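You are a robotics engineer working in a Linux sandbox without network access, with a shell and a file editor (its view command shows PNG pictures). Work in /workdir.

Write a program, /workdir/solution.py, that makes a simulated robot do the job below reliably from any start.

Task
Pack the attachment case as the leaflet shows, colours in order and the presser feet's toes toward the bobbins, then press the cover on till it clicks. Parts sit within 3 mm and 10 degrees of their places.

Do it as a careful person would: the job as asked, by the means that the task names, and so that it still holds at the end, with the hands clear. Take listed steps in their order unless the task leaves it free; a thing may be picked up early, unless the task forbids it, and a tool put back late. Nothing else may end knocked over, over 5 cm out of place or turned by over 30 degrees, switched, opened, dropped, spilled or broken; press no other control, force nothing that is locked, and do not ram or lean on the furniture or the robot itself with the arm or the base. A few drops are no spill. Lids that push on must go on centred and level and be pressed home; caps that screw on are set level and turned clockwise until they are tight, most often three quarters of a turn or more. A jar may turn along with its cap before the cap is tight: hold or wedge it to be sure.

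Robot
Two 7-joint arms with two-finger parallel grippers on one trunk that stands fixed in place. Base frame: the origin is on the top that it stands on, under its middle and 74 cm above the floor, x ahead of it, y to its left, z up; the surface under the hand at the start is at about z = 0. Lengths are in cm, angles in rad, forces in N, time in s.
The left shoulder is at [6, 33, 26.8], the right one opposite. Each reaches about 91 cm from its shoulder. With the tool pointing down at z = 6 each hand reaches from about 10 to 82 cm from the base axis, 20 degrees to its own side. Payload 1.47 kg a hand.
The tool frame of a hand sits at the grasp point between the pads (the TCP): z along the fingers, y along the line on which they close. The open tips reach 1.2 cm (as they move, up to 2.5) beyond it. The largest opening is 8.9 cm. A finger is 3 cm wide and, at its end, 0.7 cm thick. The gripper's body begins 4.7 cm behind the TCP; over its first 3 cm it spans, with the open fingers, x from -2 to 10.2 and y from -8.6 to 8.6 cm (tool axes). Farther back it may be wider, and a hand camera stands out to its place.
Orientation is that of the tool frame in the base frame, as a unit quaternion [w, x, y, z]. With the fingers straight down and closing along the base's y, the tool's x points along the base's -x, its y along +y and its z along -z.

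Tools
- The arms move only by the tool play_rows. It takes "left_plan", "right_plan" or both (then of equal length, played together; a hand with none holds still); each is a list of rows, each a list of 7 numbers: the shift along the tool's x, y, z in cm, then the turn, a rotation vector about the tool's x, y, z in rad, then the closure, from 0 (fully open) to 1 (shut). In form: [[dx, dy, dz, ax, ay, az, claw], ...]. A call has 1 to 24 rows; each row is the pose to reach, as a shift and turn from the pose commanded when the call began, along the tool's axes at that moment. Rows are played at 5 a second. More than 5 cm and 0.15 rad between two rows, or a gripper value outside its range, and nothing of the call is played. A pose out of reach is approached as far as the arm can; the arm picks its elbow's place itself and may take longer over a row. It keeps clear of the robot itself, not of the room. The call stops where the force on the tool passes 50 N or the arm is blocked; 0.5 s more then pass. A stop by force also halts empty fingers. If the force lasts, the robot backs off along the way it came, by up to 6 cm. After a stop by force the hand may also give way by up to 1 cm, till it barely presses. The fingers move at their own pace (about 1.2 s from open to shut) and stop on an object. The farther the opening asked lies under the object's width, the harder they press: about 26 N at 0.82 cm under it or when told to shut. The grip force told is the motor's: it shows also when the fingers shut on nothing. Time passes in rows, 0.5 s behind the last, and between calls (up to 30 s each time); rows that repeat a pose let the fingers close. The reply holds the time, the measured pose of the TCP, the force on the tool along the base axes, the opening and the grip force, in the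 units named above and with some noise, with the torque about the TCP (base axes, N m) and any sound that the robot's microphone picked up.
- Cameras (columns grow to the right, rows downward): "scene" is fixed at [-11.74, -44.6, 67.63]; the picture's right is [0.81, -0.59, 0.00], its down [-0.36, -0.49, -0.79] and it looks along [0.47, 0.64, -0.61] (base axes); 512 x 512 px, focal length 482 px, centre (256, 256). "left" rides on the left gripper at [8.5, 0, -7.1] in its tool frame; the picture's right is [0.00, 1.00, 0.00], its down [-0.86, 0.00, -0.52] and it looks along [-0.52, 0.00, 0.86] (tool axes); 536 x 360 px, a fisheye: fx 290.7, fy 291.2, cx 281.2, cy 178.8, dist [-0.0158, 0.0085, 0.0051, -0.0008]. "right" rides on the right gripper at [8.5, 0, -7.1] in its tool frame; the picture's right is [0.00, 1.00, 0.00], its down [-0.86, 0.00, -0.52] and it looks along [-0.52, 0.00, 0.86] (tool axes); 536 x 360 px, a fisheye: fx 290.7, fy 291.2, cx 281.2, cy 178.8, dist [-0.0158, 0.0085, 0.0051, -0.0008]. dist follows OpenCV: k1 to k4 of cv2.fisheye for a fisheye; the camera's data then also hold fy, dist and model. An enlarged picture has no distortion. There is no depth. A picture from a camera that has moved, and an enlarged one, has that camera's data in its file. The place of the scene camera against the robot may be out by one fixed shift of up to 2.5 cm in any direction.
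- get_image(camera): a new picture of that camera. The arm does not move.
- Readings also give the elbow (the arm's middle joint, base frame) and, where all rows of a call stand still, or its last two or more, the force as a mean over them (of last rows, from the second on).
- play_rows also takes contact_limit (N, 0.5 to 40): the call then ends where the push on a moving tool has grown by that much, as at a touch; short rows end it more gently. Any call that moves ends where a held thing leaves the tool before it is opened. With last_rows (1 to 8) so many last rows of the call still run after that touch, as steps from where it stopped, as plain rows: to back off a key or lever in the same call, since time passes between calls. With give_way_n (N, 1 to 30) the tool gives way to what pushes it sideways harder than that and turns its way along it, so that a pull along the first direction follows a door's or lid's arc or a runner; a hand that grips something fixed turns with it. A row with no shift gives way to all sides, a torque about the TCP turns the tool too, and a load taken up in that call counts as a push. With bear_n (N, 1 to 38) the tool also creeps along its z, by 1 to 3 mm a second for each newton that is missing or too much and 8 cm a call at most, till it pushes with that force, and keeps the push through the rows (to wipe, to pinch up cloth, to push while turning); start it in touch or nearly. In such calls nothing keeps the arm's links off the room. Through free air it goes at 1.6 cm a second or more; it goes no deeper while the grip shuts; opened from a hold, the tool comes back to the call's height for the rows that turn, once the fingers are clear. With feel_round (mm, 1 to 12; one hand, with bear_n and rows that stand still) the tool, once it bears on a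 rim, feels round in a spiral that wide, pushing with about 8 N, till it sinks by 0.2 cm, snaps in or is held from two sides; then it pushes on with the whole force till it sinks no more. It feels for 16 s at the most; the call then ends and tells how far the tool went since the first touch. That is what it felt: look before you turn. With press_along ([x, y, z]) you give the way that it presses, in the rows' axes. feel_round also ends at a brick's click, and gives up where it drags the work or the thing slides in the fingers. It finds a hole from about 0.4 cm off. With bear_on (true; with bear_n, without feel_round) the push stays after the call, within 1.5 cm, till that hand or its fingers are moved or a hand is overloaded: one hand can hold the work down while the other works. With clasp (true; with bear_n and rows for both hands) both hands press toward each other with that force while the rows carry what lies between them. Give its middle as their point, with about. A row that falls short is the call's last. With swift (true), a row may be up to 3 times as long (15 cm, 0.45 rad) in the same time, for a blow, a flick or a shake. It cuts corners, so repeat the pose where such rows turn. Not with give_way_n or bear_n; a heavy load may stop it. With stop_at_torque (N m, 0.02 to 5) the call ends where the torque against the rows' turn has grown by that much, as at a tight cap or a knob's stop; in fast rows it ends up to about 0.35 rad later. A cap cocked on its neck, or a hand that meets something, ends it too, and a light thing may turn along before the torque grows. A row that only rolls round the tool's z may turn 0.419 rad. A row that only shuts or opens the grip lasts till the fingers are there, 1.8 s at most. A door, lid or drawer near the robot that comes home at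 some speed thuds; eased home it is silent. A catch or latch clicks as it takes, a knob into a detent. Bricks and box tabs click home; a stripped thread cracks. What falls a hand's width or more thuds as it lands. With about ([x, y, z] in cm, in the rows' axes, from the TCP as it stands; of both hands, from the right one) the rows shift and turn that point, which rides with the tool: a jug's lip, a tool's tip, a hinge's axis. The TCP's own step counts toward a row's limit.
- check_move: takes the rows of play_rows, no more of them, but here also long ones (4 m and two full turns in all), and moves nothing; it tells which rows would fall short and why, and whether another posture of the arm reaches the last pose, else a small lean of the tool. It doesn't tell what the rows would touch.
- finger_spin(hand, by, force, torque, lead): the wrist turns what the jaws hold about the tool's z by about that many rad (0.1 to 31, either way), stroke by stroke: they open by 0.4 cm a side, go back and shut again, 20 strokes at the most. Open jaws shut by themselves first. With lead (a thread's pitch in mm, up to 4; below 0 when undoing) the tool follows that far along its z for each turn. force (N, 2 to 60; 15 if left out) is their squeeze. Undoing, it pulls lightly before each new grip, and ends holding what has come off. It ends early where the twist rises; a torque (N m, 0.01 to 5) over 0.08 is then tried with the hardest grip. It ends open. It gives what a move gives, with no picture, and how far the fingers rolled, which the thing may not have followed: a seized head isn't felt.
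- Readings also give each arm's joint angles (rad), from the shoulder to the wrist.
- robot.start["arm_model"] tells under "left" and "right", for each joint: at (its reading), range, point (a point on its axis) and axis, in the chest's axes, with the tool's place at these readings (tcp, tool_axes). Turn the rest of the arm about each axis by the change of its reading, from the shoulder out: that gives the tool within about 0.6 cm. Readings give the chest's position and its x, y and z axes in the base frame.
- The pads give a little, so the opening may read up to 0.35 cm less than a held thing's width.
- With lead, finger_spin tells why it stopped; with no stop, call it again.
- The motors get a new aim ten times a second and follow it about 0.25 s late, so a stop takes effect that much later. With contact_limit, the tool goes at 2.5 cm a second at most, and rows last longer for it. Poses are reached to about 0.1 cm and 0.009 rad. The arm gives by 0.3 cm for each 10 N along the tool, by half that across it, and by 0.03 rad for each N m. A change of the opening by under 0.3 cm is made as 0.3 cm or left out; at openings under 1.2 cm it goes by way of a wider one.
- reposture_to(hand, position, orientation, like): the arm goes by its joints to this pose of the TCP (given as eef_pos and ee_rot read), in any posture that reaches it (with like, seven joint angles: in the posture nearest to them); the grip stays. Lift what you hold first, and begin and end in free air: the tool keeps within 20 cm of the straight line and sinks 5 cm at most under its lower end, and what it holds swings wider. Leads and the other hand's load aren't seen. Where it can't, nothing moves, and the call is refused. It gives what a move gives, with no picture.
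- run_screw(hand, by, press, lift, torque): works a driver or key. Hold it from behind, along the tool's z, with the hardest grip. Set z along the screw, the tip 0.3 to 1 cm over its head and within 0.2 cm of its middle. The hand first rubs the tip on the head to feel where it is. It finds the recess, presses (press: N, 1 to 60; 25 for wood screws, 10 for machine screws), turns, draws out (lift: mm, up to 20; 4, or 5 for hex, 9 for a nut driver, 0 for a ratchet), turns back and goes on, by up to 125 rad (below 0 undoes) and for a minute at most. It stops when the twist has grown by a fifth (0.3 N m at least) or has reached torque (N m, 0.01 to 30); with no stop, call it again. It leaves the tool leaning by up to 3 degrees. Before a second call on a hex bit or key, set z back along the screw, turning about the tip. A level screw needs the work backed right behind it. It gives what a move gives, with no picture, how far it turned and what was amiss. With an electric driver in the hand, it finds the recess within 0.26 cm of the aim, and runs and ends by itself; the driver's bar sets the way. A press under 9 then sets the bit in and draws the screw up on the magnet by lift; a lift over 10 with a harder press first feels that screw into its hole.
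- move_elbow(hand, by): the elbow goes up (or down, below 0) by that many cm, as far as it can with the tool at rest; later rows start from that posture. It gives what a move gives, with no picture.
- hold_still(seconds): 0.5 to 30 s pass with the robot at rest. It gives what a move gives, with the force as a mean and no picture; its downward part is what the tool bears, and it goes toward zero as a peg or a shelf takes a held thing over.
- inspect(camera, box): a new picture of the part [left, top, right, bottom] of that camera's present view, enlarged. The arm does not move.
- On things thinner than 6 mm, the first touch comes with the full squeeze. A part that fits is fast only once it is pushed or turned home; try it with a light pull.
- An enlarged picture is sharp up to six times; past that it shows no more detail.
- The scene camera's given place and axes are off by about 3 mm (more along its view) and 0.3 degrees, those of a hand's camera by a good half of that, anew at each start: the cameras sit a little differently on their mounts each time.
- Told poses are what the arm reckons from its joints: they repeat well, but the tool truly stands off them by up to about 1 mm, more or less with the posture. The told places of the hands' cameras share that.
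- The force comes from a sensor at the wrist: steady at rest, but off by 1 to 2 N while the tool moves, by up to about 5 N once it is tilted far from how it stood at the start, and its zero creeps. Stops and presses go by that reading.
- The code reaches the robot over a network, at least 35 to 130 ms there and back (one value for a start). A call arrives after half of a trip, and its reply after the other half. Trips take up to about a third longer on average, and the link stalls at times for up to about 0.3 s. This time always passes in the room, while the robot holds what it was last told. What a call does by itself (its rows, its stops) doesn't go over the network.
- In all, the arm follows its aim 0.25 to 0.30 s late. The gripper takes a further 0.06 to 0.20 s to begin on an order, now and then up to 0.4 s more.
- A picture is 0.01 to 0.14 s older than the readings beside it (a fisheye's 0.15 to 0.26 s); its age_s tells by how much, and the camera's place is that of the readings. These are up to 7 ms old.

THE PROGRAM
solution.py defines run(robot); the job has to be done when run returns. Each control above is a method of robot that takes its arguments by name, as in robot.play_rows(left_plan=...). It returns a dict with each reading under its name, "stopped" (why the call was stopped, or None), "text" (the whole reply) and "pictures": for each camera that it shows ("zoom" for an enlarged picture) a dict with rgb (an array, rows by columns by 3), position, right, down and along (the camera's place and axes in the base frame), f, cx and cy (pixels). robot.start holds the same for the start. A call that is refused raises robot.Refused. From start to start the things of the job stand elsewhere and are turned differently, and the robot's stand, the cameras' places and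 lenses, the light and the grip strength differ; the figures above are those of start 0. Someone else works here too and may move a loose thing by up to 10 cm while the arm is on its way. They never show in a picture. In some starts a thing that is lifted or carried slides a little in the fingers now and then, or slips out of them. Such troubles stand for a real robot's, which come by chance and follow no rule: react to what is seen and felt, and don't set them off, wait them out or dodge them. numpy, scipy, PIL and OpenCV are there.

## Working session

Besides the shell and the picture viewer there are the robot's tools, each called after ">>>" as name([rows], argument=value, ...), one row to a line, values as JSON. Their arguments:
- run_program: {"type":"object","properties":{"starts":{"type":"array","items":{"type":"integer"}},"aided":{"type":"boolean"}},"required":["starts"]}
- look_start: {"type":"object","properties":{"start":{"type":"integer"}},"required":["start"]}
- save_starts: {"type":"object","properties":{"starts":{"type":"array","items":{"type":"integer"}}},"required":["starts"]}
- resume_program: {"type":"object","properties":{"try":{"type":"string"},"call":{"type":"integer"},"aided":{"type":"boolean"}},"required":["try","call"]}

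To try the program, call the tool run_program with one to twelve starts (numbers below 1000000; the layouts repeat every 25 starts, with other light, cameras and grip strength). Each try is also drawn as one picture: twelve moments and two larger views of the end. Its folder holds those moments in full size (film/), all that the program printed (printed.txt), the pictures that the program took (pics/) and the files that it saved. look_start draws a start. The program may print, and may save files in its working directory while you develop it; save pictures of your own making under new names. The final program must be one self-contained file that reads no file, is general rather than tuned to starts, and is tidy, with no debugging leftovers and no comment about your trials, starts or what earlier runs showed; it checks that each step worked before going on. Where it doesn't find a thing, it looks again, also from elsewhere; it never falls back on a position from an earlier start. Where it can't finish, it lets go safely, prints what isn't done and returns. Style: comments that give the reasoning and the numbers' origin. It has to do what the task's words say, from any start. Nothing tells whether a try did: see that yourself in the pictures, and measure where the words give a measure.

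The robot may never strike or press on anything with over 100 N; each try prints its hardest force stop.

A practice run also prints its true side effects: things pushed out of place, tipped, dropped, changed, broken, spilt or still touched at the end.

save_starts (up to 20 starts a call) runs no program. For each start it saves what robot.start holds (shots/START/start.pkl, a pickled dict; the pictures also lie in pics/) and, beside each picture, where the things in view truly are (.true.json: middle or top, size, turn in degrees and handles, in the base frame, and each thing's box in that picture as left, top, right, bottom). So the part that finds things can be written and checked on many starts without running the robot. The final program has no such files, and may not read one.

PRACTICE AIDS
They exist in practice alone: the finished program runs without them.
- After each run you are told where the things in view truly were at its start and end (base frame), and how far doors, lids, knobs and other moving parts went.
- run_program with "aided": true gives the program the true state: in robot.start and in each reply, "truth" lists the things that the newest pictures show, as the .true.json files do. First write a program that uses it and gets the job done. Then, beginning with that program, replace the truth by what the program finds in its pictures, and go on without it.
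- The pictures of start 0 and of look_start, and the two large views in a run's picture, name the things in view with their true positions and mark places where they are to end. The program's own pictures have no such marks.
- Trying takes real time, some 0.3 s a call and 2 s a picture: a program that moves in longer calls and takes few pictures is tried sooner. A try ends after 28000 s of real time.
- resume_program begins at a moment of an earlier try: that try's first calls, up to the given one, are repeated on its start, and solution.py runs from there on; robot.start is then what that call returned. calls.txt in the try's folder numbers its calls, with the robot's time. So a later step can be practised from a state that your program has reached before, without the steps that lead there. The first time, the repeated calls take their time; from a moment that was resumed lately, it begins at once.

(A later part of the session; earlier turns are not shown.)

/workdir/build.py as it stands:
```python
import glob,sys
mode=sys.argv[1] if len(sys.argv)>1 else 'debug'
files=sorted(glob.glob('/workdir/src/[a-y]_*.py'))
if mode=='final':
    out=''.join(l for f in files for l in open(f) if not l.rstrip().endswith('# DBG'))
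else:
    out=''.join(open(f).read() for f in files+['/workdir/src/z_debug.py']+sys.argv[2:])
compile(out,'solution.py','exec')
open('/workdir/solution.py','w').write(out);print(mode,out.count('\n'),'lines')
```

```bash
cd /workdir && cat src/a_geom.py src/b_view.py
```

```text
"""Packs the attachment case as its leaflet shows, and presses the cover on until it clicks.

The parts are small, many are bare metal, and a pocket leaves only 0.6 mm of play. So everything is
found by fitting its edges, in three dimensions, to enlarged pictures of the hand cameras:

1. Both hands look round from up high and map the walls, the leaflet, the case, the cover and the parts.
2. An arm that is to work first views the case from all round, to learn how its camera is mounted.
3. Each part is looked at again just before the grip. Over its seat both the case and the part in
   the fingers are measured; it is felt down, let go of, and then seen to sit right.
4. When a last look shows all parts in their seats, the cover is lowered and pressed till it clicks.

A step that goes wrong raises Mishap. The job then empties the hand, looks again and plans from what
it sees: a part that has moved or fallen is searched for, and one that lies on its side is stood up.
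"""

from collections import namedtuple
from functools import cached_property, lru_cache
from itertools import islice, product

import cv2
import numpy as np
from scipy.ndimage import gaussian_filter1d, maximum_filter1d
from scipy.optimize import least_squares
from scipy.spatial import ConvexHull
from scipy.spatial.transform import Rotation

PI = np.pi
EX, EY, EZ = np.eye(3)


# ----------------------------------------------------------------------------
# Poses: 4 x 4 matrices, lengths in cm
# ----------------------------------------------------------------------------

def pose(position=(0, 0, 0), turn=(0, 0, 0)):
    """A pose from a position and a rotation vector."""
    T = np.eye(4)
    T[:3, :3] = cv2.Rodrigues(np.asarray(turn, float))[0]
    T[:3, 3] = position
    return T


def upright(x, y, z, yaw=0.0):
    return pose((x, y, z), (0, 0, yaw))


def inverse(T):
    inv = np.eye(4)
    inv[:3, :3] = T[:3, :3].T
    inv[:3, 3] = -T[:3, :3].T @ T[:3, 3]
    return inv


def apply(T, points):
    return np.asarray(points, float) @ T[:3, :3].T + T[:3, 3]


def turn_of(T):
    return Rotation.from_matrix(T[:3, :3]).as_rotvec()


def yaw_of(T):
    return np.arctan2(T[1, 0] - T[0, 1], T[0, 0] + T[1, 1])


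def lean_of(T):
    return np.arccos(np.clip(T[2, 2], -1, 1))


def shifted(T, by):
    """The same pose moved along the base axes."""
    return pose(by) @ T


def turned(T, point, turn):
    """The same pose turned about a point, by a rotation vector in the base axes."""
    return pose(point, turn) @ pose(-point) @ T


def between(a, b, cm, rad=0.13):
    """Even steps from pose a (left out) to pose b; play_rows takes 0.15 rad a row at most."""
    shift, turn = b[:3, 3] - a[:3, 3], turn_of(inverse(a) @ b)
    n = int(max(norm(shift) / cm, norm(turn) / rad)) + 1
    return [shifted(a @ pose(turn=turn * k / n), shift * k / n) for k in range(1, n + 1)]


def wrap(angle):
    return (angle + PI) % (2 * PI) - PI


def norm(v):
    return np.linalg.norm(v, axis=-1)


def unit(v):
    return v / (norm(v)[..., None] + 1e-12)


def first(pair):
    """The key by which (score, thing) and (cost, thing) pairs are sorted."""
    return pair[0]


# ----------------------------------------------------------------------------
# Shapes: sampled edges for the camera, simple solids for hiding and clearance
# ----------------------------------------------------------------------------

# Weights of an edge as an outline and as a crease. A rounded crease is only a soft
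# band with a wandering highlight; an inner corner can never be an outline.
SHARP, SOFT, OUTLINE, INNER = (1, 1), (1, 0.15), (1, 0), (0, 1)


class Shape:
    """A thing's edges and solids in its own frame (origin under its middle).

    Each edge sample holds its point, its direction, the normals of the two
    faces that meet there, the radius it is rounded with, and two weights:
    for when it shows as an outline (one face in view) and as a crease (both).
    """

    def __init__(self, step):
        self.step = step
        self.edges = np.zeros((0, 15))
        self.solids = []

    def _add(self, point, along, face_a, face_b, radius, shows):
        n = len(point)
        columns = [np.broadcast_to(v, (n, 3)) for v in (point, along, face_a, face_b)]
        self.edges = np.vstack([self.edges, np.hstack(columns + [np.tile([radius, *shows], (n, 1))])])

    def line(self, a, b, face_a, face_b, radius=0.0, shows=SOFT):
        a, b = np.array(a, float), np.array(b, float)
        length = norm(b - a)
        # The ends are left out: corners are blunt and confuse the edge search.
        trim = min(radius + 0.4 * self.step, length / 2) / length
        t = np.linspace(trim, 1 - trim, max(2, round(length / self.step)))
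        axis = a + t[:, None] * (b - a) - radius * (np.array(face_a) + face_b)
        self._add(axis, (b - a) / length, face_a, face_b, radius, shows)

    def rim(self, x, y, w, l, z, face, radius=0.0, hole=False, shows=SOFT):
        """The four level edges of a rectangle whose level face looks along face."""
        for out, side, a, b in ((EX, EY, w, l), (EY, EX, l, w)):
            for sign in (-1, 1):
                middle = np.array([x, y, z]) + sign * out * a / 2
                wall = -sign * out if hole else sign * out
                self.line(middle - side * b / 2, middle + side * b / 2, wall, face, radius, shows)

    def posts(self, x, y, w, l, z0, z1, radius=0.0):
        for i in (-1, 1):
            for j in (-1, 1):
                corner = (x + i * w / 2, y + j * l / 2)
                self.line((*corner, z0), (*corner, z1), i * EX, j * EY, radius)

    def block(self, x, y, w, l, z0, z1, radius=0.0):
        """A box; one that starts above z = 0 stands on another and has no lower rim."""
        self.rim(x, y, w, l, z1, EZ, radius)
        if z0 == 0:
            self.rim(x, y, w, l, z0, -EZ, radius)
        self.posts(x, y, w, l, z0, z1, radius)
        self.box(x, y, w, l, z0, z1)

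    def ring(self, x, y, r, z, face_a, face_b, shows=SHARP):
        """A level circle; its faces are given as (outward, upward)."""
        n = max(10, round(2 * PI * r / self.step))
        angle = np.arange(n) * 2 * PI / n
        out = np.stack([np.cos(angle), np.sin(angle), 0 * angle], 1)
        faces = [unit(out * f[0] + EZ * f[1]) for f in (face_a, face_b)]
        self._add(out * r + (x, y, z), np.cross(EZ, out), *faces, 0.0, shows)

    def cone(self, x, y, r0, r1, z0, z1):
        self.solids.append(("cone", x, y, r0, r1, z0, z1))

    def box(self, x, y, w, l, z0, z1):
        self.solids.append(("box", x, y, w / 2, l / 2, z0, z1))

    def lathe(self, *profile):
        """A turned body from (radius, height, weights of that ring), bottom to top."""
        pairs = list(zip(profile, profile[1:]))
        faces = [(0, -1)] + [(b[1] - a[1], a[0] - b[0]) for a, b in pairs] + [(0, 1)]
        for i, (r, z, shows) in enumerate(profile):
            self.ring(0, 0, r, z, faces[i], faces[i + 1], shows)
        for a, b in pairs:
            self.cone(0, 0, a[0], b[0], a[1], b[1])

    def include(self, other, x, y, z, weight=1.0, above=0.0):
        """Takes in another shape's solids, and those of its edges that are above a height."""
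        edges = (other.edges + np.r_[x, y, z, np.zeros(12)]) * np.r_[np.ones(13), weight, weight]
        self.edges = np.vstack([self.edges, edges[edges[:, 2] > above]])
        self.solids += [(kind, x0 + x, y0 + y, a, b, z0 + z, z1 + z) for kind, x0, y0, a, b, z0, z1 in other.solids]

    def corners(self):
        """For each solid, points whose convex hull it is."""
        square = np.array([(-1, -1), (-1, 1), (1, 1), (1, -1)])
        circle = np.array([(np.cos(a), np.sin(a)) for a in np.arange(16) * PI / 8])
        for kind, x, y, a, b, z0, z1 in self.solids:
            ends = (square * (a, b),) * 2 if kind == "box" else (circle * a, circle * b)
            yield np.vstack([np.c_[end + (x, y), np.full(len(end), z)] for end, z in zip(ends, (z0, z1))])

    @cached_property
    def hull(self):
        return np.vstack(list(self.corners()))

    @cached_property
    def bounds(self):
        return self.hull.min(0), self.hull.max(0)

    def lowest(self, T):
        return apply(T, self.hull)[:, 2].min()

    def skin(self, step):
        """Points about step apart on the solids' surfaces."""
        points = []
        for kind, x, y, a, b, z0, z1 in self.solids:
            spread = [np.linspace(-1, 1, int(size / step) + 2) for size in (2 * a, 2 * b, z1 - z0)]
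            if kind == "box":
                grid = np.stack(np.meshgrid(*spread), -1).reshape(-1, 3)
                grid = grid[abs(grid).max(1) > 0.999] * (a, b, 1)
            else:
                angle, t = (v.ravel() for v in np.meshgrid(np.arange(0, 2 * PI, step / max(a, b)), spread[2]))
                r = a + (b - a) * (t + 1) / 2
                grid = np.c_[r * np.cos(angle), r * np.sin(angle), t]
            points.append(grid * (1, 1, (z1 - z0) / 2) + (x, y, (z0 + z1) / 2))
        return np.vstack(points)

    def distance(self, points):
        """Distance of points from the solids, below 0 inside."""
        best = np.full(points.shape[:-1], np.inf)
        for kind, x, y, a, b, z0, z1 in self.solids:
            dx, dy, z = points[..., 0] - x, points[..., 1] - y, points[..., 2]
            gaps = [abs(z - (z0 + z1) / 2) - (z1 - z0) / 2]
            if kind == "box":
                gaps += [abs(dx) - a, abs(dy) - b]
            else:
                gaps.append(np.hypot(dx, dy) - a - (b - a) * np.clip((z - z0) / (z1 - z0), 0, 1))
            outside = np.sqrt(sum(np.maximum(g, 0) ** 2 for g in gaps))
            best = np.minimum(best, outside + np.minimum(np.maximum.reduce(gaps), 0))
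        return best

    def outline(self, eye):
        """Points, directions and weights of all edges as seen from eye; hidden ones weigh 0."""
        point, along, face_a, face_b = (self.edges[:, i:i + 3] for i in (0, 3, 6, 9))
        radius, as_outline, as_crease = self.edges[:, 12:].T
        sight = unit(eye - point)
        front_a, front_b = (face_a * sight).sum(1) > 0, (face_b * sight).sum(1) > 0
        crease = front_a & front_b
        # A rounded outline lies where the sight grazes it.
        graze = unit(np.cross(along, sight))
        graze *= np.sign((graze * (face_a + face_b)).sum(1))[:, None]
        point = point + radius[:, None] * np.where(crease[:, None], unit(face_a + face_b), graze)
        weight = crease * as_crease + (front_a ^ front_b) * as_outline
        # The solids have sharp corners, so sight lines start from just outside them.
        start = point + 0.6 * radius[:, None] * (face_a + face_b)
        for flank, way, shows in self._flanks(eye):
            point, start, along = np.vstack([point, flank]), np.vstack([start, flank]), np.vstack([along, way])
            weight = np.append(weight, np.full(len(flank), shows))
        return point, along, weight * ~self.blocks(start, eye, 0.012)

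    def _flanks(self, eye):
        """The two straight outlines of each cone: where the sight is tangent to it."""
        for kind, x, y, r0, r1, z0, z1 in self.solids:
            if kind == "cone":
                t = np.linspace(0.1, 0.9, max(2, round((z1 - z0) / self.step)))[:, None]
                cosine = (r0 + (r1 - r0) * (eye[2] - z0) / (z1 - z0)) / (np.hypot(eye[0] - x, eye[1] - y) + 1e-9)
                for side in (-1, 1):
                    angle = np.arctan2(eye[1] - y, eye[0] - x) + side * np.arccos(np.clip(cosine, -1, 1))
                    out = np.array([np.cos(angle), np.sin(angle), 0])
                    a, b = out * r0 + (x, y, z0), out * r1 + (x, y, z1)
                    yield a + t * (b - a), np.tile(unit(b - a), (len(t), 1)), float(abs(cosine) < 0.9)

    def blocks(self, points, eye, depth):
        """Whether the sight from each point to the eye runs deeper than depth through a solid."""
        ray = eye - points + 1e-9
        hit = np.zeros(len(points), bool)
        for kind, x, y, a, b, z0, z1 in self.solids:
            half = np.array([*((a, b) if kind == "box" else [max(a, b)] * 2), (z1 - z0) / 2]) - depth
            ends = (np.array([-half, half])[:, None] + (x, y, (z0 + z1) / 2) - points) / ray
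            enter, leave = np.maximum(ends.min(0).max(1), 0), np.minimum(ends.max(0).min(1), 1)
            through = enter < leave
            if kind == "cone":
                p = points[:, None] + ray[:, None] * np.linspace(enter, leave, 9).T[..., None]
                radius = a + (b - a) * (p[..., 2] - z0) / (z1 - z0)
                through &= (np.hypot(p[..., 0] - x, p[..., 1] - y) < radius - depth).any(1)
            hit |= through
        return hit


# ----------------------------------------------------------------------------
# Pictures, and fitting a shape's edges to them
# ----------------------------------------------------------------------------

FEW_EDGES = 30  # fewer samples than this, half a bobbin's rim, can fit by chance and count for less


class View:
    """A picture, its camera's pose, and the (shape, pose) pairs known to stand in the way."""

    def __init__(self, picture, camera, screens=()):
        self.data = picture
        self.image = picture["rgb"].astype(np.float32)
        self.smooth = cv2.GaussianBlur(self.image, (0, 0), 1.0)
        self.camera = camera
        self.screens = list(screens)
        self._lines = {}

    @property
    def eye(self):
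        return self.camera[:3, 3]

    def pixels(self, points):
        """Array coordinates (column, row) of points; the told centre counts from a pixel's corner."""
        c = (np.asarray(points, float) - self.eye) @ self.camera[:3, :3]
        if self.data.get("model") == "fisheye":
            r = np.hypot(c[..., 0], c[..., 1]) + 1e-9
            angle = np.minimum(np.arctan2(r, c[..., 2]), 1.5)
            scale = angle * np.polyval([*self.data["dist"][::-1], 1], angle ** 2) / r
        else:
            scale = 1 / np.maximum(c[..., 2], 1e-3)
        focal = (self.data["f"], self.data.get("fy", self.data["f"]))
        return c[..., :2] * scale[..., None] * focal + (self.data["cx"] - 0.5, self.data["cy"] - 0.5)

    def inside(self, uv, border=0):
        rows, columns = self.image.shape[:2]
        return ((uv >= border) & (uv <= (columns - 1 - border, rows - 1 - border))).all(-1)

    def sample(self, uv):
        uv = uv.astype(np.float32)
        return cv2.remap(self.image, uv[..., 0], uv[..., 1], cv2.INTER_LINEAR,
                         borderMode=cv2.BORDER_REPLICATE)

    def scale_at(self, point):
        """Pixels per cm at a point."""
        return self.data["f"] / norm(point - self.eye)

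    def sees(self, points):
        """Which points are in the picture and, with 0.3 mm to spare, behind none of the screens."""
        seen = self.inside(self.pixels(points), 4)
        for shape, T in self.screens:
            back = inverse(T)
            seen &= ~shape.blocks(apply(back, points), apply(back, self.eye), -0.03)
        return seen

    def edges_of(self, shape, T):
        """A posed shape's visible edges: points, pixels, normals in the picture, weights."""
        point, along, weight = shape.outline(apply(inverse(T), self.eye))
        point, along, weight = apply(T, point[weight > 0]), along[weight > 0] @ T[:3, :3].T, weight[weight > 0]
        seen = self.sees(point)
        point, along, uv = point[seen], along[seen], self.pixels(point[seen])
        run = self.pixels(point + 0.01 * along) - uv
        # An edge that is seen end-on is short in the picture, and counts as little.
        length = np.minimum(norm(run) / (0.01 * self.scale_at(point)), 1)
        return point, uv, unit(run)[:, ::-1] * (1, -1), weight[seen] * length

    def nearest_edges(self, uv, normal, reach):
        """Offset (px) along each normal to the likeliest edge, and its strength from 0 to 1."""
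        t = np.arange(-int(2.5 * reach + 4), int(2.5 * reach + 4) + 1)
        lines = uv[:, None] + normal[:, None] * t[:, None]
        along = (normal[:, ::-1] * (-1, 1))[:, None]
        # Three parallel lines, 2 px apart, average the grain out.
        profile = sum(self.sample(lines + k * along) for k in (-2, 0, 2)) / 3
        slope = norm(gaussian_filter1d(profile, 1.0, axis=1, order=1))
        peak = (slope[:, 1:-1] >= slope[:, :-2]) & (slope[:, 1:-1] > slope[:, 2:])
        merit = peak * (edge_strength(slope) * slope ** 0.3)[:, 1:-1] * np.exp(-t[1:-1] ** 2 / (2 * reach ** 2))
        row, i = np.arange(len(uv)), merit.argmax(1) + 1
        left, top, right = slope[row, i - 1], slope[row, i], slope[row, i + 1]
        offset = t[i] + np.clip(0.5 * (left - right) / np.minimum(left - 2 * top + right, -1e-6), -1, 1)
        return offset, edge_strength(top) * (merit.max(1) > 0)

    def line_field(self, blur):
        """Per pixel, the nearby edges' strength times exp(2i * their normal's angle).

        Doubling the angle makes light-to-dark equal dark-to-light (bare metal shows
        both), and lets clutter of all directions cancel.
        """
        blur = round(max(blur, 1.0), 1)
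        if blur not in self._lines:
            gx, gy = (cv2.Sobel(self.smooth, cv2.CV_32F, i, 1 - i, scale=1 / 8) for i in (1, 0))
            doubled = ((gx + 1j * gy) ** 2).sum(2)
            slope = np.sqrt(abs(doubled))
            crest = slope / (cv2.dilate(slope, np.ones((3, 3))) + 1e-6)
            field = doubled / (abs(doubled) + 1e-6) * edge_strength(slope) * crest ** 4
            real, imag = (cv2.GaussianBlur(part.astype(np.float32), (0, 0), blur) for part in (field.real, field.imag))
            self._lines[blur] = (real + 1j * imag) * blur
        return self._lines[blur]


def edge_strength(slope):
    """Grain makes slopes of about 1 grey level a pixel, true edges 4 and more."""
    return slope ** 2 / (slope ** 2 + 3.0 ** 2)


def support(shape, T, view):
    """The share of a posed shape's visible edges that the picture bears out."""
    point, uv, normal, weight = view.edges_of(shape, T)
    if not len(point):
        return 0.0
    # The shapes are true to about 0.15 mm, the edge finder to a pixel.
    slack = np.hypot(1.0, 0.015 * view.scale_at(T[:3, 3]))
    offset, strength = view.nearest_edges(uv, normal, slack)
    return (weight * strength * np.exp(-(offset / slack) ** 2 / 2)).sum() / max(weight.sum(), FEW_EDGES)


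def fit(shape, start, views, spread, reach, frame=None):
    """The pose near start at which the shape's edges lie on those of the pictures.

    spread: how far (cm, rad) it may be off along and about the axes of frame.
    reach: how far (cm) edges are sought at first; this narrows to a pixel or two.
    """
    frame = start if frame is None else frame
    local, axes = inverse(frame) @ start, frame[:3, :3].T
    x, stiffness = np.zeros(6), 1 / np.array(spread, float) ** 2
    for wideness in [*np.linspace(1, 0, 7), 0]:
        T, A, b = frame @ pose(x[:3], x[3:]) @ local, np.diag(stiffness), -stiffness * x
        for view in views:
            point, uv, normal, weight = view.edges_of(shape, T)
            if len(point) < 6:
                continue
            scale = view.scale_at(T[:3, 3])
            last = np.hypot(1.0, 0.012 * scale)
            pixels = last * max(reach * scale / last, 1) ** wideness
            offset, strength = view.nearest_edges(uv, normal, pixels)
            # Neighbouring samples err together, so each counts as no better than the reach.
            weight = weight * strength / (1 + (offset / (0.6 * pixels)) ** 2) / pixels ** 2
            moves = [*axes, *(np.cross(axis, point - apply(frame, x[:3])) for axis in axes)]
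            J = np.stack([((view.pixels(point + 1e-4 * m) - uv) * normal).sum(1) / 1e-4 for m in moves], 1)
            A, b = A + J.T @ (weight[:, None] * J), b + J.T @ (weight * offset)
        x += np.linalg.solve(A, b)
    return frame @ pose(x[:3], x[3:]) @ local


def scan(shape, poses, view, span, step, directions=(EX, EY)):
    """Each pose slid by up to span along the directions to where it suits the picture best.

    Returns (score, pose) pairs, the best first. Over such short slides the
    outline keeps its look, so it is only shifted in the picture.
    """
    field = view.line_field(0.7 * step * view.scale_at(poses[0][:3, 3]))
    steps = np.arange(-round(span / step), round(span / step) + 1) * step
    slides = np.stack(np.meshgrid(*[steps] * len(directions)), -1).reshape(-1, len(directions)) @ directions
    found = []
    for T in poses:
        point, uv, normal, weight = view.edges_of(shape, T)
        if len(point) < 6:
            found.append((0.0, T))
            continue
        middle = point.mean(0)
        at = np.rint(uv + (view.pixels(middle + slides) - view.pixels(middle))[:, None]).astype(int)
        lines = field[np.clip(at[..., 1], 0, field.shape[0] - 1), np.clip(at[..., 0], 0, field.shape[1] - 1)]
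        score = (lines @ (weight * (normal[:, 0] - 1j * normal[:, 1]) ** 2)).real / max(weight.sum(), FEW_EDGES)
        found.append((score.max(), shifted(T, slides[score.argmax()])))
    return sorted(found, key=first, reverse=True)
```

```bash
cd /workdir && python build.py debug && tail -20 solution.py
```

```text
debug 2622 lines
    except Mishap as trouble:
        print("Given up:", trouble)
    job.finish()
    undone = [part.name for part in job.parts if not part.packed] + ["cover"] * (not job.cover.packed)
    print("Not done: " + ", ".join(undone) if undone else "All parts are packed, and the cover has clicked home.")


import pickle as _pk
_LF = open("log.txt", "w"); _PF = open("z.pkl", "wb"); _ST = {"tag": "", "n": 0, "arms": []}
np.set_printoptions(suppress=True, linewidth=200, precision=3)
def log(*a):
    print("%6.1f" % max([x.time for x in _ST["arms"]] + [0]), *a, file=_LF, flush=True)
def tag(t): _ST["tag"] = t
def keep(arm, view):
    p = {k: v for k, v in view.data.items() if k != "rgb"}
    p.update(png=cv2.imencode(".png", view.data["rgb"])[1], tag=_ST["tag"], T=arm.T, mount=arm.mount, gap=arm.gap, arm=arm.name, q=arm.joints, n=_ST["n"], time=arm.time)
    view.n = _ST["n"]; _ST["n"] += 1
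    _pk.dump(p, _PF); _PF.flush()
_TF = open("trace.txt", "w")
def trace(arm): print(arm.time, arm.name, *arm.joints, file=_TF, flush=True)
```

>>> run_program(starts=[712,713,714,715,716,717,718,719,720,721,722,723])

```text
start 712: the program ran to its end; ended at 536 s after 363 calls; force stops 0; side effects: none; picture: runs/043_start712/film.png
truly, at the start (base frame, cm): plastic bobbin middle [11.5, 4.4, 0.5], turned -3.0 degrees; plastic bobbin middle [38.0, 4.0, 0.5], turned 49.0 degrees; plastic bobbin middle [32.4, -16.3, 0.5], turned -135.0 degrees; plastic bobbin middle [38.6, -31.1, 0.5], turned -132.0 degrees; bobbin case middle [26.7, -33.1, 0.7], turned 82.0 degrees; bobbin case middle [37.3, 22.7, 0.7], turned -63.0 degrees; zip foot middle [29.9, -11.0, 1.2], turned 175.0 degrees; gliding foot middle [20.8, -3.1, 1.2], turned -148.0 degrees; hemming foot middle [25.4, -1.5, 1.2], turned 10.0 degrees; needle pack middle [28.1, -27.5, 0.8], turned 23.0 degrees; needle pack middle [51.0, -18.3, 0.8], turned 170.0 degrees; oil bottle middle [22.2, -8.8, 2.1], turned 78.0 degrees; seam guide middle [38.6, -11.0, 0.8], turned 96.0 degrees; clear cover middle [23.0, 38.9, 3.5], turned 108.0 degrees; case leaflet middle [52.6, 16.8, 13.3], turned -92.0 degrees; attachment case middle [26.0, 13.5, 1.3], turned -90.0 degrees
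truly, at the end (base frame, cm): plastic bobbin middle [21.5, 21.0, 2.1], turned -2.0 degrees; plastic bobbin middle [21.5, 17.4, 2.1], turned -41.0 degrees; plastic bobbin middle [21.4, 13.8, 2.1], turned -135.0 degrees; plastic bobbin middle [21.5, 10.2, 2.1], turned -42.0 degrees; bobbin case middle [25.7, 6.1, 1.9], turned 89.0 degrees; bobbin case middle [21.6, 6.0, 1.9], turned -90.0 degrees; zip foot middle [25.8, 21.2, 2.4], turned -90.0 degrees; gliding foot middle [25.8, 17.6, 2.4], turned -90.0 degrees; hemming foot middle [25.8, 14.0, 2.4], turned -90.0 degrees; needle pack middle [30.4, 19.8, 2.0], turned 90.0 degrees; needle pack middle [30.4, 13.7, 2.0], turned -90.0 degrees; oil bottle middle [30.0, 6.5, 3.3], turned 78.0 degrees; seam guide middle [25.8, 10.1, 2.0], turned 90.0 degrees; clear cover middle [26.0, 13.4, 4.5], turned 90.0 degrees; winder leaflet middle [32.9, -70.0, 13.3], turned -90.0 degrees; case leaflet middle [52.6, 16.8, 13.3], turned -92.0 degrees
All parts are packed, and the cover has clicked home.

start 713: the program ran to its end; ended at 580 s after 393 calls; force stops 0; side effects: none; picture: runs/043_start713/film.png
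truly, at the start (base frame, cm): plastic bobbin middle [48.0, -7.3, 0.5], turned 162.0 degrees; plastic bobbin middle [17.5, 3.8, 0.5], turned -122.0 degrees; plastic bobbin middle [38.4, -28.2, 0.5], turned 7.0 degrees; plastic bobbin middle [9.8, -3.5, 0.5], turned 162.0 degrees; bobbin case middle [53.1, -16.6, 0.7], turned 155.0 degrees; bobbin case middle [27.5, -4.1, 0.7], turned 145.0 degrees; zip foot middle [31.9, -11.3, 1.2], turned -2.0 degrees; gliding foot middle [45.8, -0.3, 1.2], turned 70.0 degrees; hemming foot middle [22.5, -4.9, 1.2], turned 170.0 degrees; needle pack middle [35.5, -2.8, 0.8], turned 142.0 degrees; needle pack middle [23.8, -17.9, 0.8], turned 74.0 degrees; oil bottle middle [17.6, 8.1, 2.1], turned 0.0 degrees; seam guide middle [15.3, 14.4, 0.8], turned 19.0 degrees; clear cover middle [24.1, 46.0, 3.5], turned -49.0 degrees; case leaflet middle [55.0, 25.2, 13.3], turned -83.0 degrees; attachment case middle [31.0, 18.5, 1.3], turned -90.0 degrees
truly, at the end (base frame, cm): plastic bobbin middle [26.5, 26.1, 2.1], turned 160.0 degrees; plastic bobbin middle [26.5, 22.4, 2.1], turned -122.0 degrees; plastic bobbin middle [26.5, 18.8, 2.1], turned 97.0 degrees; plastic bobbin middle [26.5, 15.2, 2.1], turned 159.0 degrees; bobbin case middle [26.7, 11.1, 1.9], turned -90.0 degrees; bobbin case middle [30.7, 11.1, 1.9], turned 90.0 degrees; zip foot middle [30.8, 26.2, 2.4], turned -90.0 degrees; gliding foot middle [30.8, 22.6, 2.4], turned -90.0 degrees; hemming foot middle [30.8, 19.0, 2.4], turned -90.0 degrees; needle pack middle [35.4, 24.9, 2.0], turned 90.0 degrees; needle pack middle [35.4, 18.8, 2.0], turned 90.0 degrees; oil bottle middle [35.0, 11.5, 3.3], turned 0.0 degrees; seam guide middle [30.8, 15.2, 2.0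], turned 90.0 degrees; clear cover middle [31.0, 18.5, 4.5], turned -90.0 degrees; winder leaflet middle [37.9, -65.0, 13.3], turned -90.0 degrees; scrap tray middle [14.0, -84.5, 1.3], turned -90.0 degrees
gliding foot: it is not where it was
All parts are packed, and the cover has clicked home.

start 714: the program ran to its end; ended at 828 s after 515 calls; force stops 0; side effects: none; picture: runs/043_start714/film.png
truly, at the start (base frame, cm): plastic bobbin middle [26.2, -3.0, 0.5], turned -59.0 degrees; plastic bobbin middle [37.0, -18.6, 0.5], turned 60.0 degrees; plastic bobbin middle [20.5, -4.9, 0.5], turned 140.0 degrees; plastic bobbin middle [30.5, -12.4, 0.5], turned 10.0 degrees; bobbin case middle [41.3, -9.5, 0.7], turned -73.0 degrees; bobbin case middle [56.5, -7.5, 0.7], turned 53.0 degrees; zip foot middle [5.3, 23.2, 1.2], turned 69.0 degrees; gliding foot middle [42.6, -0.6, 1.2], turned -142.0 degrees; hemming foot middle [49.0, -12.5, 1.2], turned 20.0 degrees; needle pack middle [52.6, 0.6, 0.8], turned 78.0 degrees; needle pack middle [35.6, -0.6, 0.8], turned -40.0 degrees; oil bottle middle [22.5, 1.8, 2.1], turned 34.0 degrees; seam guide middle [24.2, -13.6, 0.8], turned -3.0 degrees; clear cover middle [20.5, 50.8, 3.5], turned -50.0 degrees; case leaflet middle [51.5, 32.5, 13.3], turned -86.0 degrees; attachment case middle [26.0, 23.5, 1.3], turned -90.0 degrees
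truly, at the end (base frame, cm): plastic bobbin middle [21.4, 31.1, 2.1], turned -59.0 degrees; plastic bobbin middle [21.4, 27.5, 2.1], turned 152.0 degrees; plastic bobbin middle [21.4, 23.9, 2.1], turned 140.0 degrees; plastic bobbin middle [21.4, 20.3, 2.1], turned 10.0 degrees; bobbin case middle [25.6, 16.2, 1.9], turned -90.0 degrees; bobbin case middle [21.7, 16.1, 1.9], turned 90.0 degrees; zip foot middle [25.7, 31.3, 2.4], turned -90.0 degrees; gliding foot middle [25.7, 27.7, 2.4], turned -90.0 degrees; hemming foot middle [25.7, 24.1, 2.4], turned -90.0 degrees; needle pack middle [30.3, 30.0, 2.0], turned 90.0 degrees; needle pack middle [30.3, 23.7, 2.0], turned -90.0 degrees; oil bottle middle [30.0, 16.5, 3.3], turned 33.0 degrees; seam guide middle [25.7, 20.2, 2.0], turned 90.0 degrees; clear cover middle [25.9, 23.5, 4.5], turned -90.0 degrees; winder leaflet middle [32.9, -60.0, 13.3], turned -90.0 degrees; case leaflet middle [51.5, 32.5, 13.3], turned -86.0 degrees
zip foot: it slipped out of the fingers
gliding foot: it is not where it was
gliding foot: no way was found to carry it
All parts are packed, and the cover has clicked home.

start 715: the program ran to its end; ended at 666 s after 418 calls; force stops 0; side effects: none; picture: runs/043_start715/film.png
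truly, at the start (base frame, cm): plastic bobbin middle [43.2, -17.5, 0.5], turned 134.0 degrees; plastic bobbin middle [31.9, -3.1, 0.5], turned -164.0 degrees; plastic bobbin middle [15.5, 4.2, 0.5], turned -33.0 degrees; plastic bobbin middle [23.9, 6.9, 0.5], turned 150.0 degrees; bobbin case middle [38.4, 7.5, 0.7], turned 86.0 degrees; bobbin case middle [48.7, 13.4, 0.7], turned 97.0 degrees; zip foot middle [20.7, -3.9, 1.2], turned 137.0 degrees; gliding foot middle [49.1, 35.1, 1.2], turned 73.0 degrees; hemming foot middle [46.9, 6.6, 1.2], turned -1.0 degrees; needle pack middle [33.3, 4.8, 0.8], turned 98.0 degrees; needle pack middle [49.6, -10.4, 0.8], turned -46.0 degrees; oil bottle middle [14.3, 16.4, 2.1], turned 176.0 degrees; seam guide middle [60.1, -10.9, 0.8], turned 127.0 degrees; clear cover middle [27.5, 52.3, 3.5], turned -44.0 degrees; case leaflet middle [63.2, 25.4, 13.3], turned -90.0 degrees; attachment case middle [36.0, 23.5, 1.3], turned -90.0 degrees
truly, at the end (base frame, cm): plastic bobbin middle [31.5, 31.0, 2.1], turned -136.0 degrees; plastic bobbin middle [31.5, 27.4, 2.1], turned -163.0 degrees; plastic bobbin middle [31.5, 23.8, 2.1], turned -33.0 degrees; plastic bobbin middle [31.5, 20.2, 2.1], turned 151.0 degrees; bobbin case middle [35.7, 16.1, 1.9], turned 90.0 degrees; bobbin case middle [31.7, 16.1, 1.9], turned 90.0 degrees; zip foot middle [35.8, 31.2, 2.4], turned -90.0 degrees; gliding foot middle [35.8, 27.6, 2.4], turned -90.0 degrees; hemming foot middle [35.8, 24.0, 2.4], turned -90.0 degrees; needle pack middle [40.4, 29.9, 2.0], turned 90.0 degrees; needle pack middle [40.3, 23.7, 2.0], turned -90.0 degrees; oil bottle middle [40.0, 16.5, 3.3], turned 175.0 degrees; seam guide middle [35.8, 20.2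, 2.0], turned 90.0 degrees; clear cover middle [36.0, 23.5, 4.5], turned -90.0 degrees; winder leaflet middle [42.9, -60.0, 13.3], turned -90.0 degrees; scrap tray middle [19.0, -79.5, 1.3], turned -90.0 degrees
All parts are packed, and the cover has clicked home.

start 716: the program ran to its end; ended at 692 s after 483 calls; force stops 0; side effects: none; picture: runs/043_start716/film.png
truly, at the start (base frame, cm): plastic bobbin middle [38.5, -10.8, 0.5], turned 128.0 degrees; plastic bobbin middle [50.3, -7.5, 0.5], turned -37.0 degrees; plastic bobbin middle [49.5, -20.7, 0.5], turned -88.0 degrees; plastic bobbin middle [25.1, -7.8, 0.5], turned -136.0 degrees; bobbin case middle [36.7, -16.3, 0.7], turned 68.0 degrees; bobbin case middle [8.1, -14.2, 0.7], turned 77.0 degrees; zip foot middle [47.5, -13.0, 1.2], turned -58.0 degrees; gliding foot middle [42.1, 26.3, 1.2], turned -176.0 degrees; hemming foot middle [31.3, -19.4, 1.2], turned -155.0 degrees; needle pack middle [42.6, 20.0, 0.8], turned 110.0 degrees; needle pack middle [30.8, 2.1, 0.8], turned 5.0 degrees; oil bottle middle [32.1, -7.9, 2.1], turned 177.0 degrees; seam guide middle [16.7, -9.4, 0.8], turned -142.0 degrees; clear cover middle [25.0, 46.6, 3.5], turned -57.0 degrees; attachment case middle [31.0, 18.5, 1.3], turned -90.0 degrees; case leaflet middle [57.8, 19.6, 13.3], turned -91.0 degrees
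truly, at the end (base frame, cm): plastic bobbin middle [26.5, 26.2, 2.1], turned 127.0 degrees; plastic bobbin middle [26.5, 22.6, 2.1], turned 143.0 degrees; plastic bobbin middle [26.5, 19.0, 2.1], turned 1.0 degrees; plastic bobbin middle [26.5, 15.4, 2.1], turned -46.0 degrees; bobbin case middle [30.7, 11.2, 1.9], turned 90.0 degrees; bobbin case middle [26.6, 11.3, 1.9], turned 91.0 degrees; zip foot middle [30.8, 26.4, 2.4], turned -90.0 degrees; gliding foot middle [30.8, 22.7, 2.4], turned -90.0 degrees; hemming foot middle [30.8, 19.1, 2.4], turned -90.0 degrees; needle pack middle [35.4, 25.0, 2.0], turned -90.0 degrees; needle pack middle [35.3, 18.9, 2.0], turned 90.0 degrees; oil bottle middle [35.0, 11.6, 3.3], turned 177.0 degrees; seam guide middle [30.8, 15.2, 2.0], turned -90.0 degrees; clear cover middle [31.0, 18.7, 4.5], turned -90.0 degrees; winder leaflet middle [37.9, -65.0, 13.3], turned -90.0 degrees; scrap tray middle [14.0, -84.5, 1.3], turned -90.0 degrees
gliding foot: it is not where it was
orange needle pack: it does not go into its seat
All parts are packed, and the cover has clicked home.

start 717: the program ran to its end; ended at 447 s after 317 calls; force stops 0; side effects: none; picture: runs/043_start717/film.png
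truly, at the start (base frame, cm): plastic bobbin middle [61.8, 4.6, 0.5], turned 64.0 degrees; plastic bobbin middle [43.1, 4.4, 0.5], turned 94.0 degrees; plastic bobbin middle [34.0, 7.6, 0.5], turned 152.0 degrees; plastic bobbin middle [38.4, 6.0, 0.5], turned -26.0 degrees; bobbin case middle [36.1, -15.9, 0.7], turned -17.0 degrees; bobbin case middle [21.4, -16.6, 0.7], turned -138.0 degrees; zip foot middle [39.4, 0.2, 1.2], turned -107.0 degrees; gliding foot middle [45.4, 9.9, 1.2], turned -72.0 degrees; hemming foot middle [55.8, 2.2, 1.2], turned 98.0 degrees; needle pack middle [45.2, -15.9, 0.8], turned 121.0 degrees; needle pack middle [22.7, -5.3, 0.8], turned -29.0 degrees; oil bottle middle [50.8, -11.2, 2.1], turned 42.0 degrees; seam guide middle [21.8, 12.2, 0.8], turned -140.0 degrees; clear cover middle [25.5, 51.2, 3.5], turned -131.0 degrees; attachment case middle [36.0, 23.5, 1.3], turned -90.0 degrees; case leaflet middle [62.0, 34.1, 13.3], turned -89.0 degrees
truly, at the end (base frame, cm): plastic bobbin middle [31.5, 31.0, 2.1], turned 65.0 degrees; plastic bobbin middle [31.5, 27.4, 2.1], turned -176.0 degrees; plastic bobbin middle [31.5, 23.8, 2.1], turned -117.0 degrees; plastic bobbin middle [31.5, 20.2, 2.1], turned -25.0 degrees; bobbin case middle [31.7, 16.1, 1.9], turned -90.0 degrees; bobbin case middle [35.8, 16.1, 1.9], turned -90.0 degrees; zip foot middle [35.8, 31.3, 2.4], turned -90.0 degrees; gliding foot middle [35.8, 27.6, 2.4], turned -90.0 degrees; hemming foot middle [35.8, 24.1, 2.4], turned -90.0 degrees; needle pack middle [40.4, 29.9, 2.0], turned 90.0 degrees; needle pack middle [40.4, 23.8, 2.0], turned 90.0 degrees; oil bottle middle [40.1, 16.6, 3.3], turned 41.0 degrees; seam guide middle [35.8, 20.1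, 2.0], turned -90.0 degrees; clear cover middle [36.0, 23.5, 4.5], turned 90.0 degrees; winder leaflet middle [42.9, -60.0, 13.3], turned -90.0 degrees; scrap tray middle [19.0, -79.5, 1.3], turned -90.0 degrees
All parts are packed, and the cover has clicked home.

start 718: the program ran to its end; ended at 584 s after 389 calls; force stops 0; side effects: none; picture: runs/043_start718/film.png
truly, at the start (base frame, cm): plastic bobbin middle [46.0, -4.3, 0.5], turned -85.0 degrees; plastic bobbin middle [25.6, -8.4, 0.5], turned 131.0 degrees; plastic bobbin middle [32.7, 4.2, 0.5], turned -164.0 degrees; plastic bobbin middle [22.7, 6.4, 0.5], turned 150.0 degrees; bobbin case middle [54.4, -10.4, 0.7], turned -119.0 degrees; bobbin case middle [31.1, -19.0, 0.7], turned -13.0 degrees; zip foot middle [35.6, -10.9, 1.2], turned 106.0 degrees; gliding foot middle [66.3, -13.3, 1.2], turned -144.0 degrees; hemming foot middle [49.7, 3.2, 1.2], turned 85.0 degrees; needle pack middle [39.6, 5.7, 0.8], turned 122.0 degrees; needle pack middle [27.4, -2.4, 0.8], turned 180.0 degrees; oil bottle middle [47.1, 15.3, 2.1], turned -169.0 degrees; seam guide middle [15.9, -3.9, 0.8], turned 150.0 degrees; clear cover middle [26.4, 50.7, 3.5], turned 69.0 degrees; attachment case middle [36.0, 23.5, 1.3], turned -90.0 degrees; case leaflet middle [62.3, 29.4, 13.3], turned -91.0 degrees
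truly, at the end (base frame, cm): plastic bobbin middle [31.5, 31.0, 2.1], turned 8.0 degrees; plastic bobbin middle [31.5, 27.4, 2.1], turned 132.0 degrees; plastic bobbin middle [31.5, 23.8, 2.1], turned -164.0 degrees; plastic bobbin middle [31.5, 20.2, 2.1], turned 150.0 degrees; bobbin case middle [31.7, 16.1, 1.9], turned -90.0 degrees; bobbin case middle [35.7, 16.1, 1.9], turned 90.0 degrees; zip foot middle [35.8, 31.2, 2.4], turned -90.0 degrees; gliding foot middle [35.8, 27.6, 2.4], turned -90.0 degrees; hemming foot middle [35.7, 24.0, 2.4], turned -90.0 degrees; needle pack middle [40.3, 29.9, 2.0], turned 90.0 degrees; needle pack middle [40.4, 23.7, 2.0], turned -90.0 degrees; oil bottle middle [40.0, 16.5, 3.3], turned -168.0 degrees; seam guide middle [35.7, 20.1, 2.0], turned -90.0 degrees; clear cover middle [36.0, 23.5, 4.5], turned 90.0 degrees; winder leaflet middle [42.9, -60.0, 13.3], turned -90.0 degrees; scrap tray middle [19.0, -79.5, 1.3], turned -90.0 degrees
red bobbin: the jaws did not close on it as they should
All parts are packed, and the cover has clicked home.

start 719: the program ran to its end; ended at 574 s after 386 calls; force stops 0; side effects: none; picture: runs/043_start719/film.png
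truly, at the start (base frame, cm): plastic bobbin middle [41.0, -5.5, 0.5], turned 170.0 degrees; plastic bobbin middle [56.4, -9.7, 0.5], turned -25.0 degrees; plastic bobbin middle [20.1, -19.0, 0.5], turned 67.0 degrees; plastic bobbin middle [19.8, 15.1, 0.5], turned -111.0 degrees; bobbin case middle [46.8, -2.5, 0.7], turned -96.0 degrees; bobbin case middle [12.8, 12.6, 0.7], turned 52.0 degrees; zip foot middle [48.0, -18.1, 1.2], turned 171.0 degrees; gliding foot middle [30.0, -8.3, 1.2], turned 95.0 degrees; hemming foot middle [41.9, 1.0, 1.2], turned 89.0 degrees; needle pack middle [32.6, 0.6, 0.8], turned 21.0 degrees; needle pack middle [8.4, 4.6, 0.8], turned -112.0 degrees; oil bottle middle [20.4, 8.6, 2.1], turned 13.0 degrees; seam guide middle [27.7, 35.9, 0.8], turned 152.0 degrees; clear cover middle [28.1, 53.2, 3.5], turned -62.0 degrees; case leaflet middle [56.6, 25.3, 13.3], turned -90.0 degrees; attachment case middle [31.0, 18.5, 1.3], turned -90.0 degrees
truly, at the end (base frame, cm): plastic bobbin middle [26.4, 26.1, 2.1], turned 173.0 degrees; plastic bobbin middle [26.5, 22.5, 2.1], turned 67.0 degrees; plastic bobbin middle [26.5, 18.8, 2.1], turned 68.0 degrees; plastic bobbin middle [26.5, 15.2, 2.1], turned -111.0 degrees; bobbin case middle [30.7, 11.1, 1.9], turned -90.0 degrees; bobbin case middle [26.6, 11.1, 1.9], turned 90.0 degrees; zip foot middle [30.8, 26.3, 2.4], turned -90.0 degrees; gliding foot middle [30.8, 22.6, 2.4], turned -91.0 degrees; hemming foot middle [30.8, 19.1, 2.4], turned -90.0 degrees; needle pack middle [35.4, 24.9, 2.0], turned 90.0 degrees; needle pack middle [35.4, 18.8, 2.0], turned -90.0 degrees; oil bottle middle [35.0, 11.6, 3.3], turned 12.0 degrees; seam guide middle [30.8, 15.1, 2.0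], turned 90.0 degrees; clear cover middle [31.0, 18.5, 4.5], turned -90.0 degrees; winder leaflet middle [37.9, -65.0, 13.3], turned -90.0 degrees; scrap tray middle [14.0, -84.5, 1.3], turned -90.0 degrees
All parts are packed, and the cover has clicked home.

start 720: the program ran to its end; ended at 499 s after 363 calls; force stops 0; side effects: none; picture: runs/043_start720/film.png
truly, at the start (base frame, cm): plastic bobbin middle [43.2, -1.8, 0.5], turned 105.0 degrees; plastic bobbin middle [41.3, -21.1, 0.5], turned 96.0 degrees; plastic bobbin middle [22.1, 9.0, 0.5], turned -126.0 degrees; plastic bobbin middle [48.7, 4.4, 0.5], turned 145.0 degrees; bobbin case middle [62.7, -16.8, 0.7], turned -156.0 degrees; bobbin case middle [47.9, 16.6, 0.7], turned 17.0 degrees; zip foot middle [38.9, -12.6, 1.2], turned 0.0 degrees; gliding foot middle [48.5, -0.7, 1.2], turned 112.0 degrees; hemming foot middle [53.6, -24.2, 1.2], turned -44.0 degrees; needle pack middle [26.0, -13.8, 0.8], turned -151.0 degrees; needle pack middle [60.1, -8.6, 0.8], turned -100.0 degrees; oil bottle middle [32.8, -8.8, 2.1], turned 32.0 degrees; seam guide middle [47.5, 27.6, 0.8], turned -179.0 degrees; clear cover middle [25.0, 47.9, 3.5], turned 126.0 degrees; case leaflet middle [62.2, 24.2, 13.3], turned -89.0 degrees; attachment case middle [36.0, 18.5, 1.3], turned -90.0 degrees
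truly, at the end (base frame, cm): plastic bobbin middle [31.5, 26.0, 2.1], turned 105.0 degrees; plastic bobbin middle [31.5, 22.4, 2.1], turned 97.0 degrees; plastic bobbin middle [31.5, 18.8, 2.1], turned -126.0 degrees; plastic bobbin middle [31.5, 15.2, 2.1], turned -125.0 degrees; bobbin case middle [31.7, 11.1, 1.9], turned -90.0 degrees; bobbin case middle [35.7, 11.2, 1.9], turned -90.0 degrees; zip foot middle [35.8, 26.2, 2.4], turned -90.0 degrees; gliding foot middle [35.8, 22.6, 2.4], turned -90.0 degrees; hemming foot middle [35.8, 19.1, 2.4], turned -90.0 degrees; needle pack middle [40.5, 24.9, 2.0], turned -90.0 degrees; needle pack middle [40.4, 18.7, 2.0], turned -90.0 degrees; oil bottle middle [40.0, 11.5, 3.3], turned 32.0 degrees; seam guide middle [35.9, 15.1, 2.0], turned -90.0 degrees; clear cover middle [36.0, 18.5, 4.5], turned 90.0 degrees; winder leaflet middle [42.9, -65.0, 13.3], turned -90.0 degrees; scrap tray middle [19.0, -84.5, 1.3], turned -90.0 degrees
All parts are packed, and the cover has clicked home.

start 721: the program ran to its end; ended at 554 s after 385 calls; force stops 0; side effects: none; picture: runs/043_start721/film.png
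truly, at the start (base frame, cm): plastic bobbin middle [21.9, -19.1, 0.5], turned 105.0 degrees; plastic bobbin middle [44.2, -30.4, 0.5], turned 74.0 degrees; plastic bobbin middle [64.3, -44.0, 0.5], turned 113.0 degrees; plastic bobbin middle [15.5, -28.7, 0.5], turned -155.0 degrees; bobbin case middle [38.6, -64.5, 0.7], turned -13.0 degrees; bobbin case middle [20.8, -49.8, 0.7], turned 99.0 degrees; zip foot middle [47.9, -25.8, 1.2], turned -123.0 degrees; gliding foot middle [24.5, -9.3, 1.2], turned 138.0 degrees; hemming foot middle [28.6, -35.0, 1.2], turned 123.0 degrees; needle pack middle [40.4, -57.6, 0.8], turned 64.0 degrees; needle pack middle [32.9, -41.3, 0.8], turned -10.0 degrees; oil bottle middle [50.5, -31.7, 2.1], turned -31.0 degrees; seam guide middle [38.3, -33.5, 0.8], turned 127.0 degrees; clear cover middle [19.9, 7.2, 3.5], turned 11.0 degrees; case leaflet middle [57.3, -0.3, 13.3], turned -84.0 degrees; attachment case middle [36.0, -16.5, 1.3], turned -90.0 degrees
truly, at the end (base frame, cm): plastic bobbin middle [31.5, -9.1, 2.1], turned 97.0 degrees; plastic bobbin middle [31.5, -12.6, 2.1], turned 74.0 degrees; plastic bobbin middle [31.5, -16.2, 2.1], turned 113.0 degrees; plastic bobbin middle [31.5, -19.8, 2.1], turned -157.0 degrees; bobbin case middle [31.7, -24.0, 1.9], turned 90.0 degrees; bobbin case middle [35.7, -23.9, 1.9], turned -90.0 degrees; zip foot middle [35.8, -8.9, 2.4], turned -90.0 degrees; gliding foot middle [35.8, -12.5, 2.4], turned -90.0 degrees; hemming foot middle [35.8, -16.0, 2.4], turned -90.0 degrees; needle pack middle [40.4, -10.1, 2.0], turned 90.0 degrees; needle pack middle [40.4, -16.3, 2.0], turned 90.0 degrees; oil bottle middle [40.0, -23.5, 3.3], turned -32.0 degrees; seam guide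 middle [35.8, -19.9, 2.0], turned 90.0 degrees; clear cover middle [36.0, -16.5, 4.5], turned -90.0 degrees; case leaflet middle [57.3, -0.3, 13.3], turned -84.0 degrees; felt washer middle [5.5, -83.2, 1.9], turned -90.0 degrees
All parts are packed, and the cover has clicked home.

start 722: the program ran to its end; ended at 622 s after 444 calls; force stops 0; side effects: none; picture: runs/043_start722/film.png
truly, at the start (base frame, cm): plastic bobbin middle [25.5, 14.6, 0.5], turned -100.0 degrees; plastic bobbin middle [22.6, 19.5, 0.5], turned -33.0 degrees; plastic bobbin middle [21.2, -18.9, 0.5], turned -125.0 degrees; plastic bobbin middle [34.3, 6.6, 0.5], turned -56.0 degrees; bobbin case middle [62.6, -6.8, 0.7], turned -16.0 degrees; bobbin case middle [32.5, -4.6, 0.7], turned 78.0 degrees; zip foot middle [58.9, -18.3, 1.2], turned -49.0 degrees; gliding foot middle [56.4, -6.3, 1.2], turned 166.0 degrees; hemming foot middle [44.1, -12.6, 1.2], turned 170.0 degrees; needle pack middle [47.1, -1.1, 0.8], turned 175.0 degrees; needle pack middle [51.6, -7.7, 0.8], turned -59.0 degrees; oil bottle middle [22.7, -6.6, 2.1], turned -32.0 degrees; seam guide middle [41.5, 3.3, 0.8], turned 163.0 degrees; clear cover middle [22.8, 49.2, 3.5], turned 41.0 degrees; case leaflet middle [61.2, 23.4, 13.3], turned -86.0 degrees; attachment case middle [36.0, 23.5, 1.3], turned -90.0 degrees
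truly, at the end (base frame, cm): plastic bobbin middle [31.5, 31.0, 2.1], turned -100.0 degrees; plastic bobbin middle [31.5, 27.4, 2.1], turned -24.0 degrees; plastic bobbin middle [31.5, 23.8, 2.1], turned -126.0 degrees; plastic bobbin middle [31.5, 20.2, 2.1], turned -57.0 degrees; bobbin case middle [31.8, 16.1, 1.9], turned -90.0 degrees; bobbin case middle [35.7, 16.1, 1.9], turned 90.0 degrees; zip foot middle [35.9, 31.3, 2.4], turned -90.0 degrees; gliding foot middle [35.8, 27.6, 2.4], turned -90.0 degrees; hemming foot middle [35.8, 24.0, 2.4], turned -90.0 degrees; needle pack middle [40.4, 29.8, 2.0], turned -90.0 degrees; needle pack middle [40.4, 23.7, 2.0], turned -90.0 degrees; oil bottle middle [40.0, 16.5, 3.3], turned -33.0 degrees; seam guide middle [35.8, 20.1, 2.0], turned -90.0 degrees; clear cover middle [36.0, 23.5, 4.5], turned -90.0 degrees; winder leaflet middle [42.9, -60.0, 13.3], turned -90.0 degrees; scrap tray middle [19.0, -79.5, 1.3], turned -90.0 degrees
hemming foot: it does not go into its seat
All parts are packed, and the cover has clicked home.

start 723: the program ran to its end; ended at 697 s after 467 calls; force stops 0; side effects: none; picture: runs/043_start723/film.png
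truly, at the start (base frame, cm): plastic bobbin middle [23.6, -57.3, 0.5], turned -33.0 degrees; plastic bobbin middle [62.9, -42.1, 0.5], turned 154.0 degrees; plastic bobbin middle [23.9, -52.8, 0.5], turned -74.0 degrees; plastic bobbin middle [35.4, -37.4, 0.5], turned -176.0 degrees; bobbin case middle [40.4, -45.7, 0.7], turned 140.0 degrees; bobbin case middle [64.0, -37.1, 0.7], turned 89.0 degrees; zip foot middle [41.7, -33.8, 1.2], turned 51.0 degrees; gliding foot middle [45.2, -46.0, 1.2], turned -142.0 degrees; hemming foot middle [33.5, -48.5, 1.2], turned 13.0 degrees; needle pack middle [57.5, -43.0, 0.8], turned -179.0 degrees; needle pack middle [21.3, -29.0, 0.8], turned 151.0 degrees; oil bottle middle [40.4, -2.2, 2.1], turned -32.0 degrees; seam guide middle [50.6, -35.7, 0.8], turned -133.0 degrees; clear cover middle [18.1, 9.8, 3.5], turned 15.0 degrees; case leaflet middle [60.2, -7.6, 13.3], turned -90.0 degrees; attachment case middle [36.0, -16.5, 1.3], turned -90.0 degrees
truly, at the end (base frame, cm): plastic bobbin middle [31.5, -9.0, 2.1], turned 57.0 degrees; plastic bobbin middle [31.5, -12.7, 2.1], turned -52.0 degrees; plastic bobbin middle [31.5, -16.2, 2.1], turned 22.0 degrees; plastic bobbin middle [31.5, -19.8, 2.1], turned -176.0 degrees; bobbin case middle [35.7, -23.9, 1.9], turned 90.0 degrees; bobbin case middle [31.7, -23.9, 1.9], turned 90.0 degrees; zip foot middle [35.8, -8.8, 2.4], turned -90.0 degrees; gliding foot middle [35.8, -12.4, 2.4], turned -90.0 degrees; hemming foot middle [35.8, -16.0, 2.4], turned -90.0 degrees; needle pack middle [40.4, -10.1, 2.0], turned -90.0 degrees; needle pack middle [40.4, -16.4, 2.0], turned 90.0 degrees; oil bottle middle [39.9, -23.5, 3.3], turned -33.0 degrees; seam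 guide middle [35.8, -19.9, 2.0], turned -90.0 degrees; clear cover middle [36.0, -16.5, 4.5], turned -90.0 degrees; felt washer middle [5.5, -83.2, 1.9], turned -90.0 degrees
yellow bobbin: it slipped out of the fingers
bobbin case: it slipped out of the fingers
All parts are packed, and the cover has clicked home.
```

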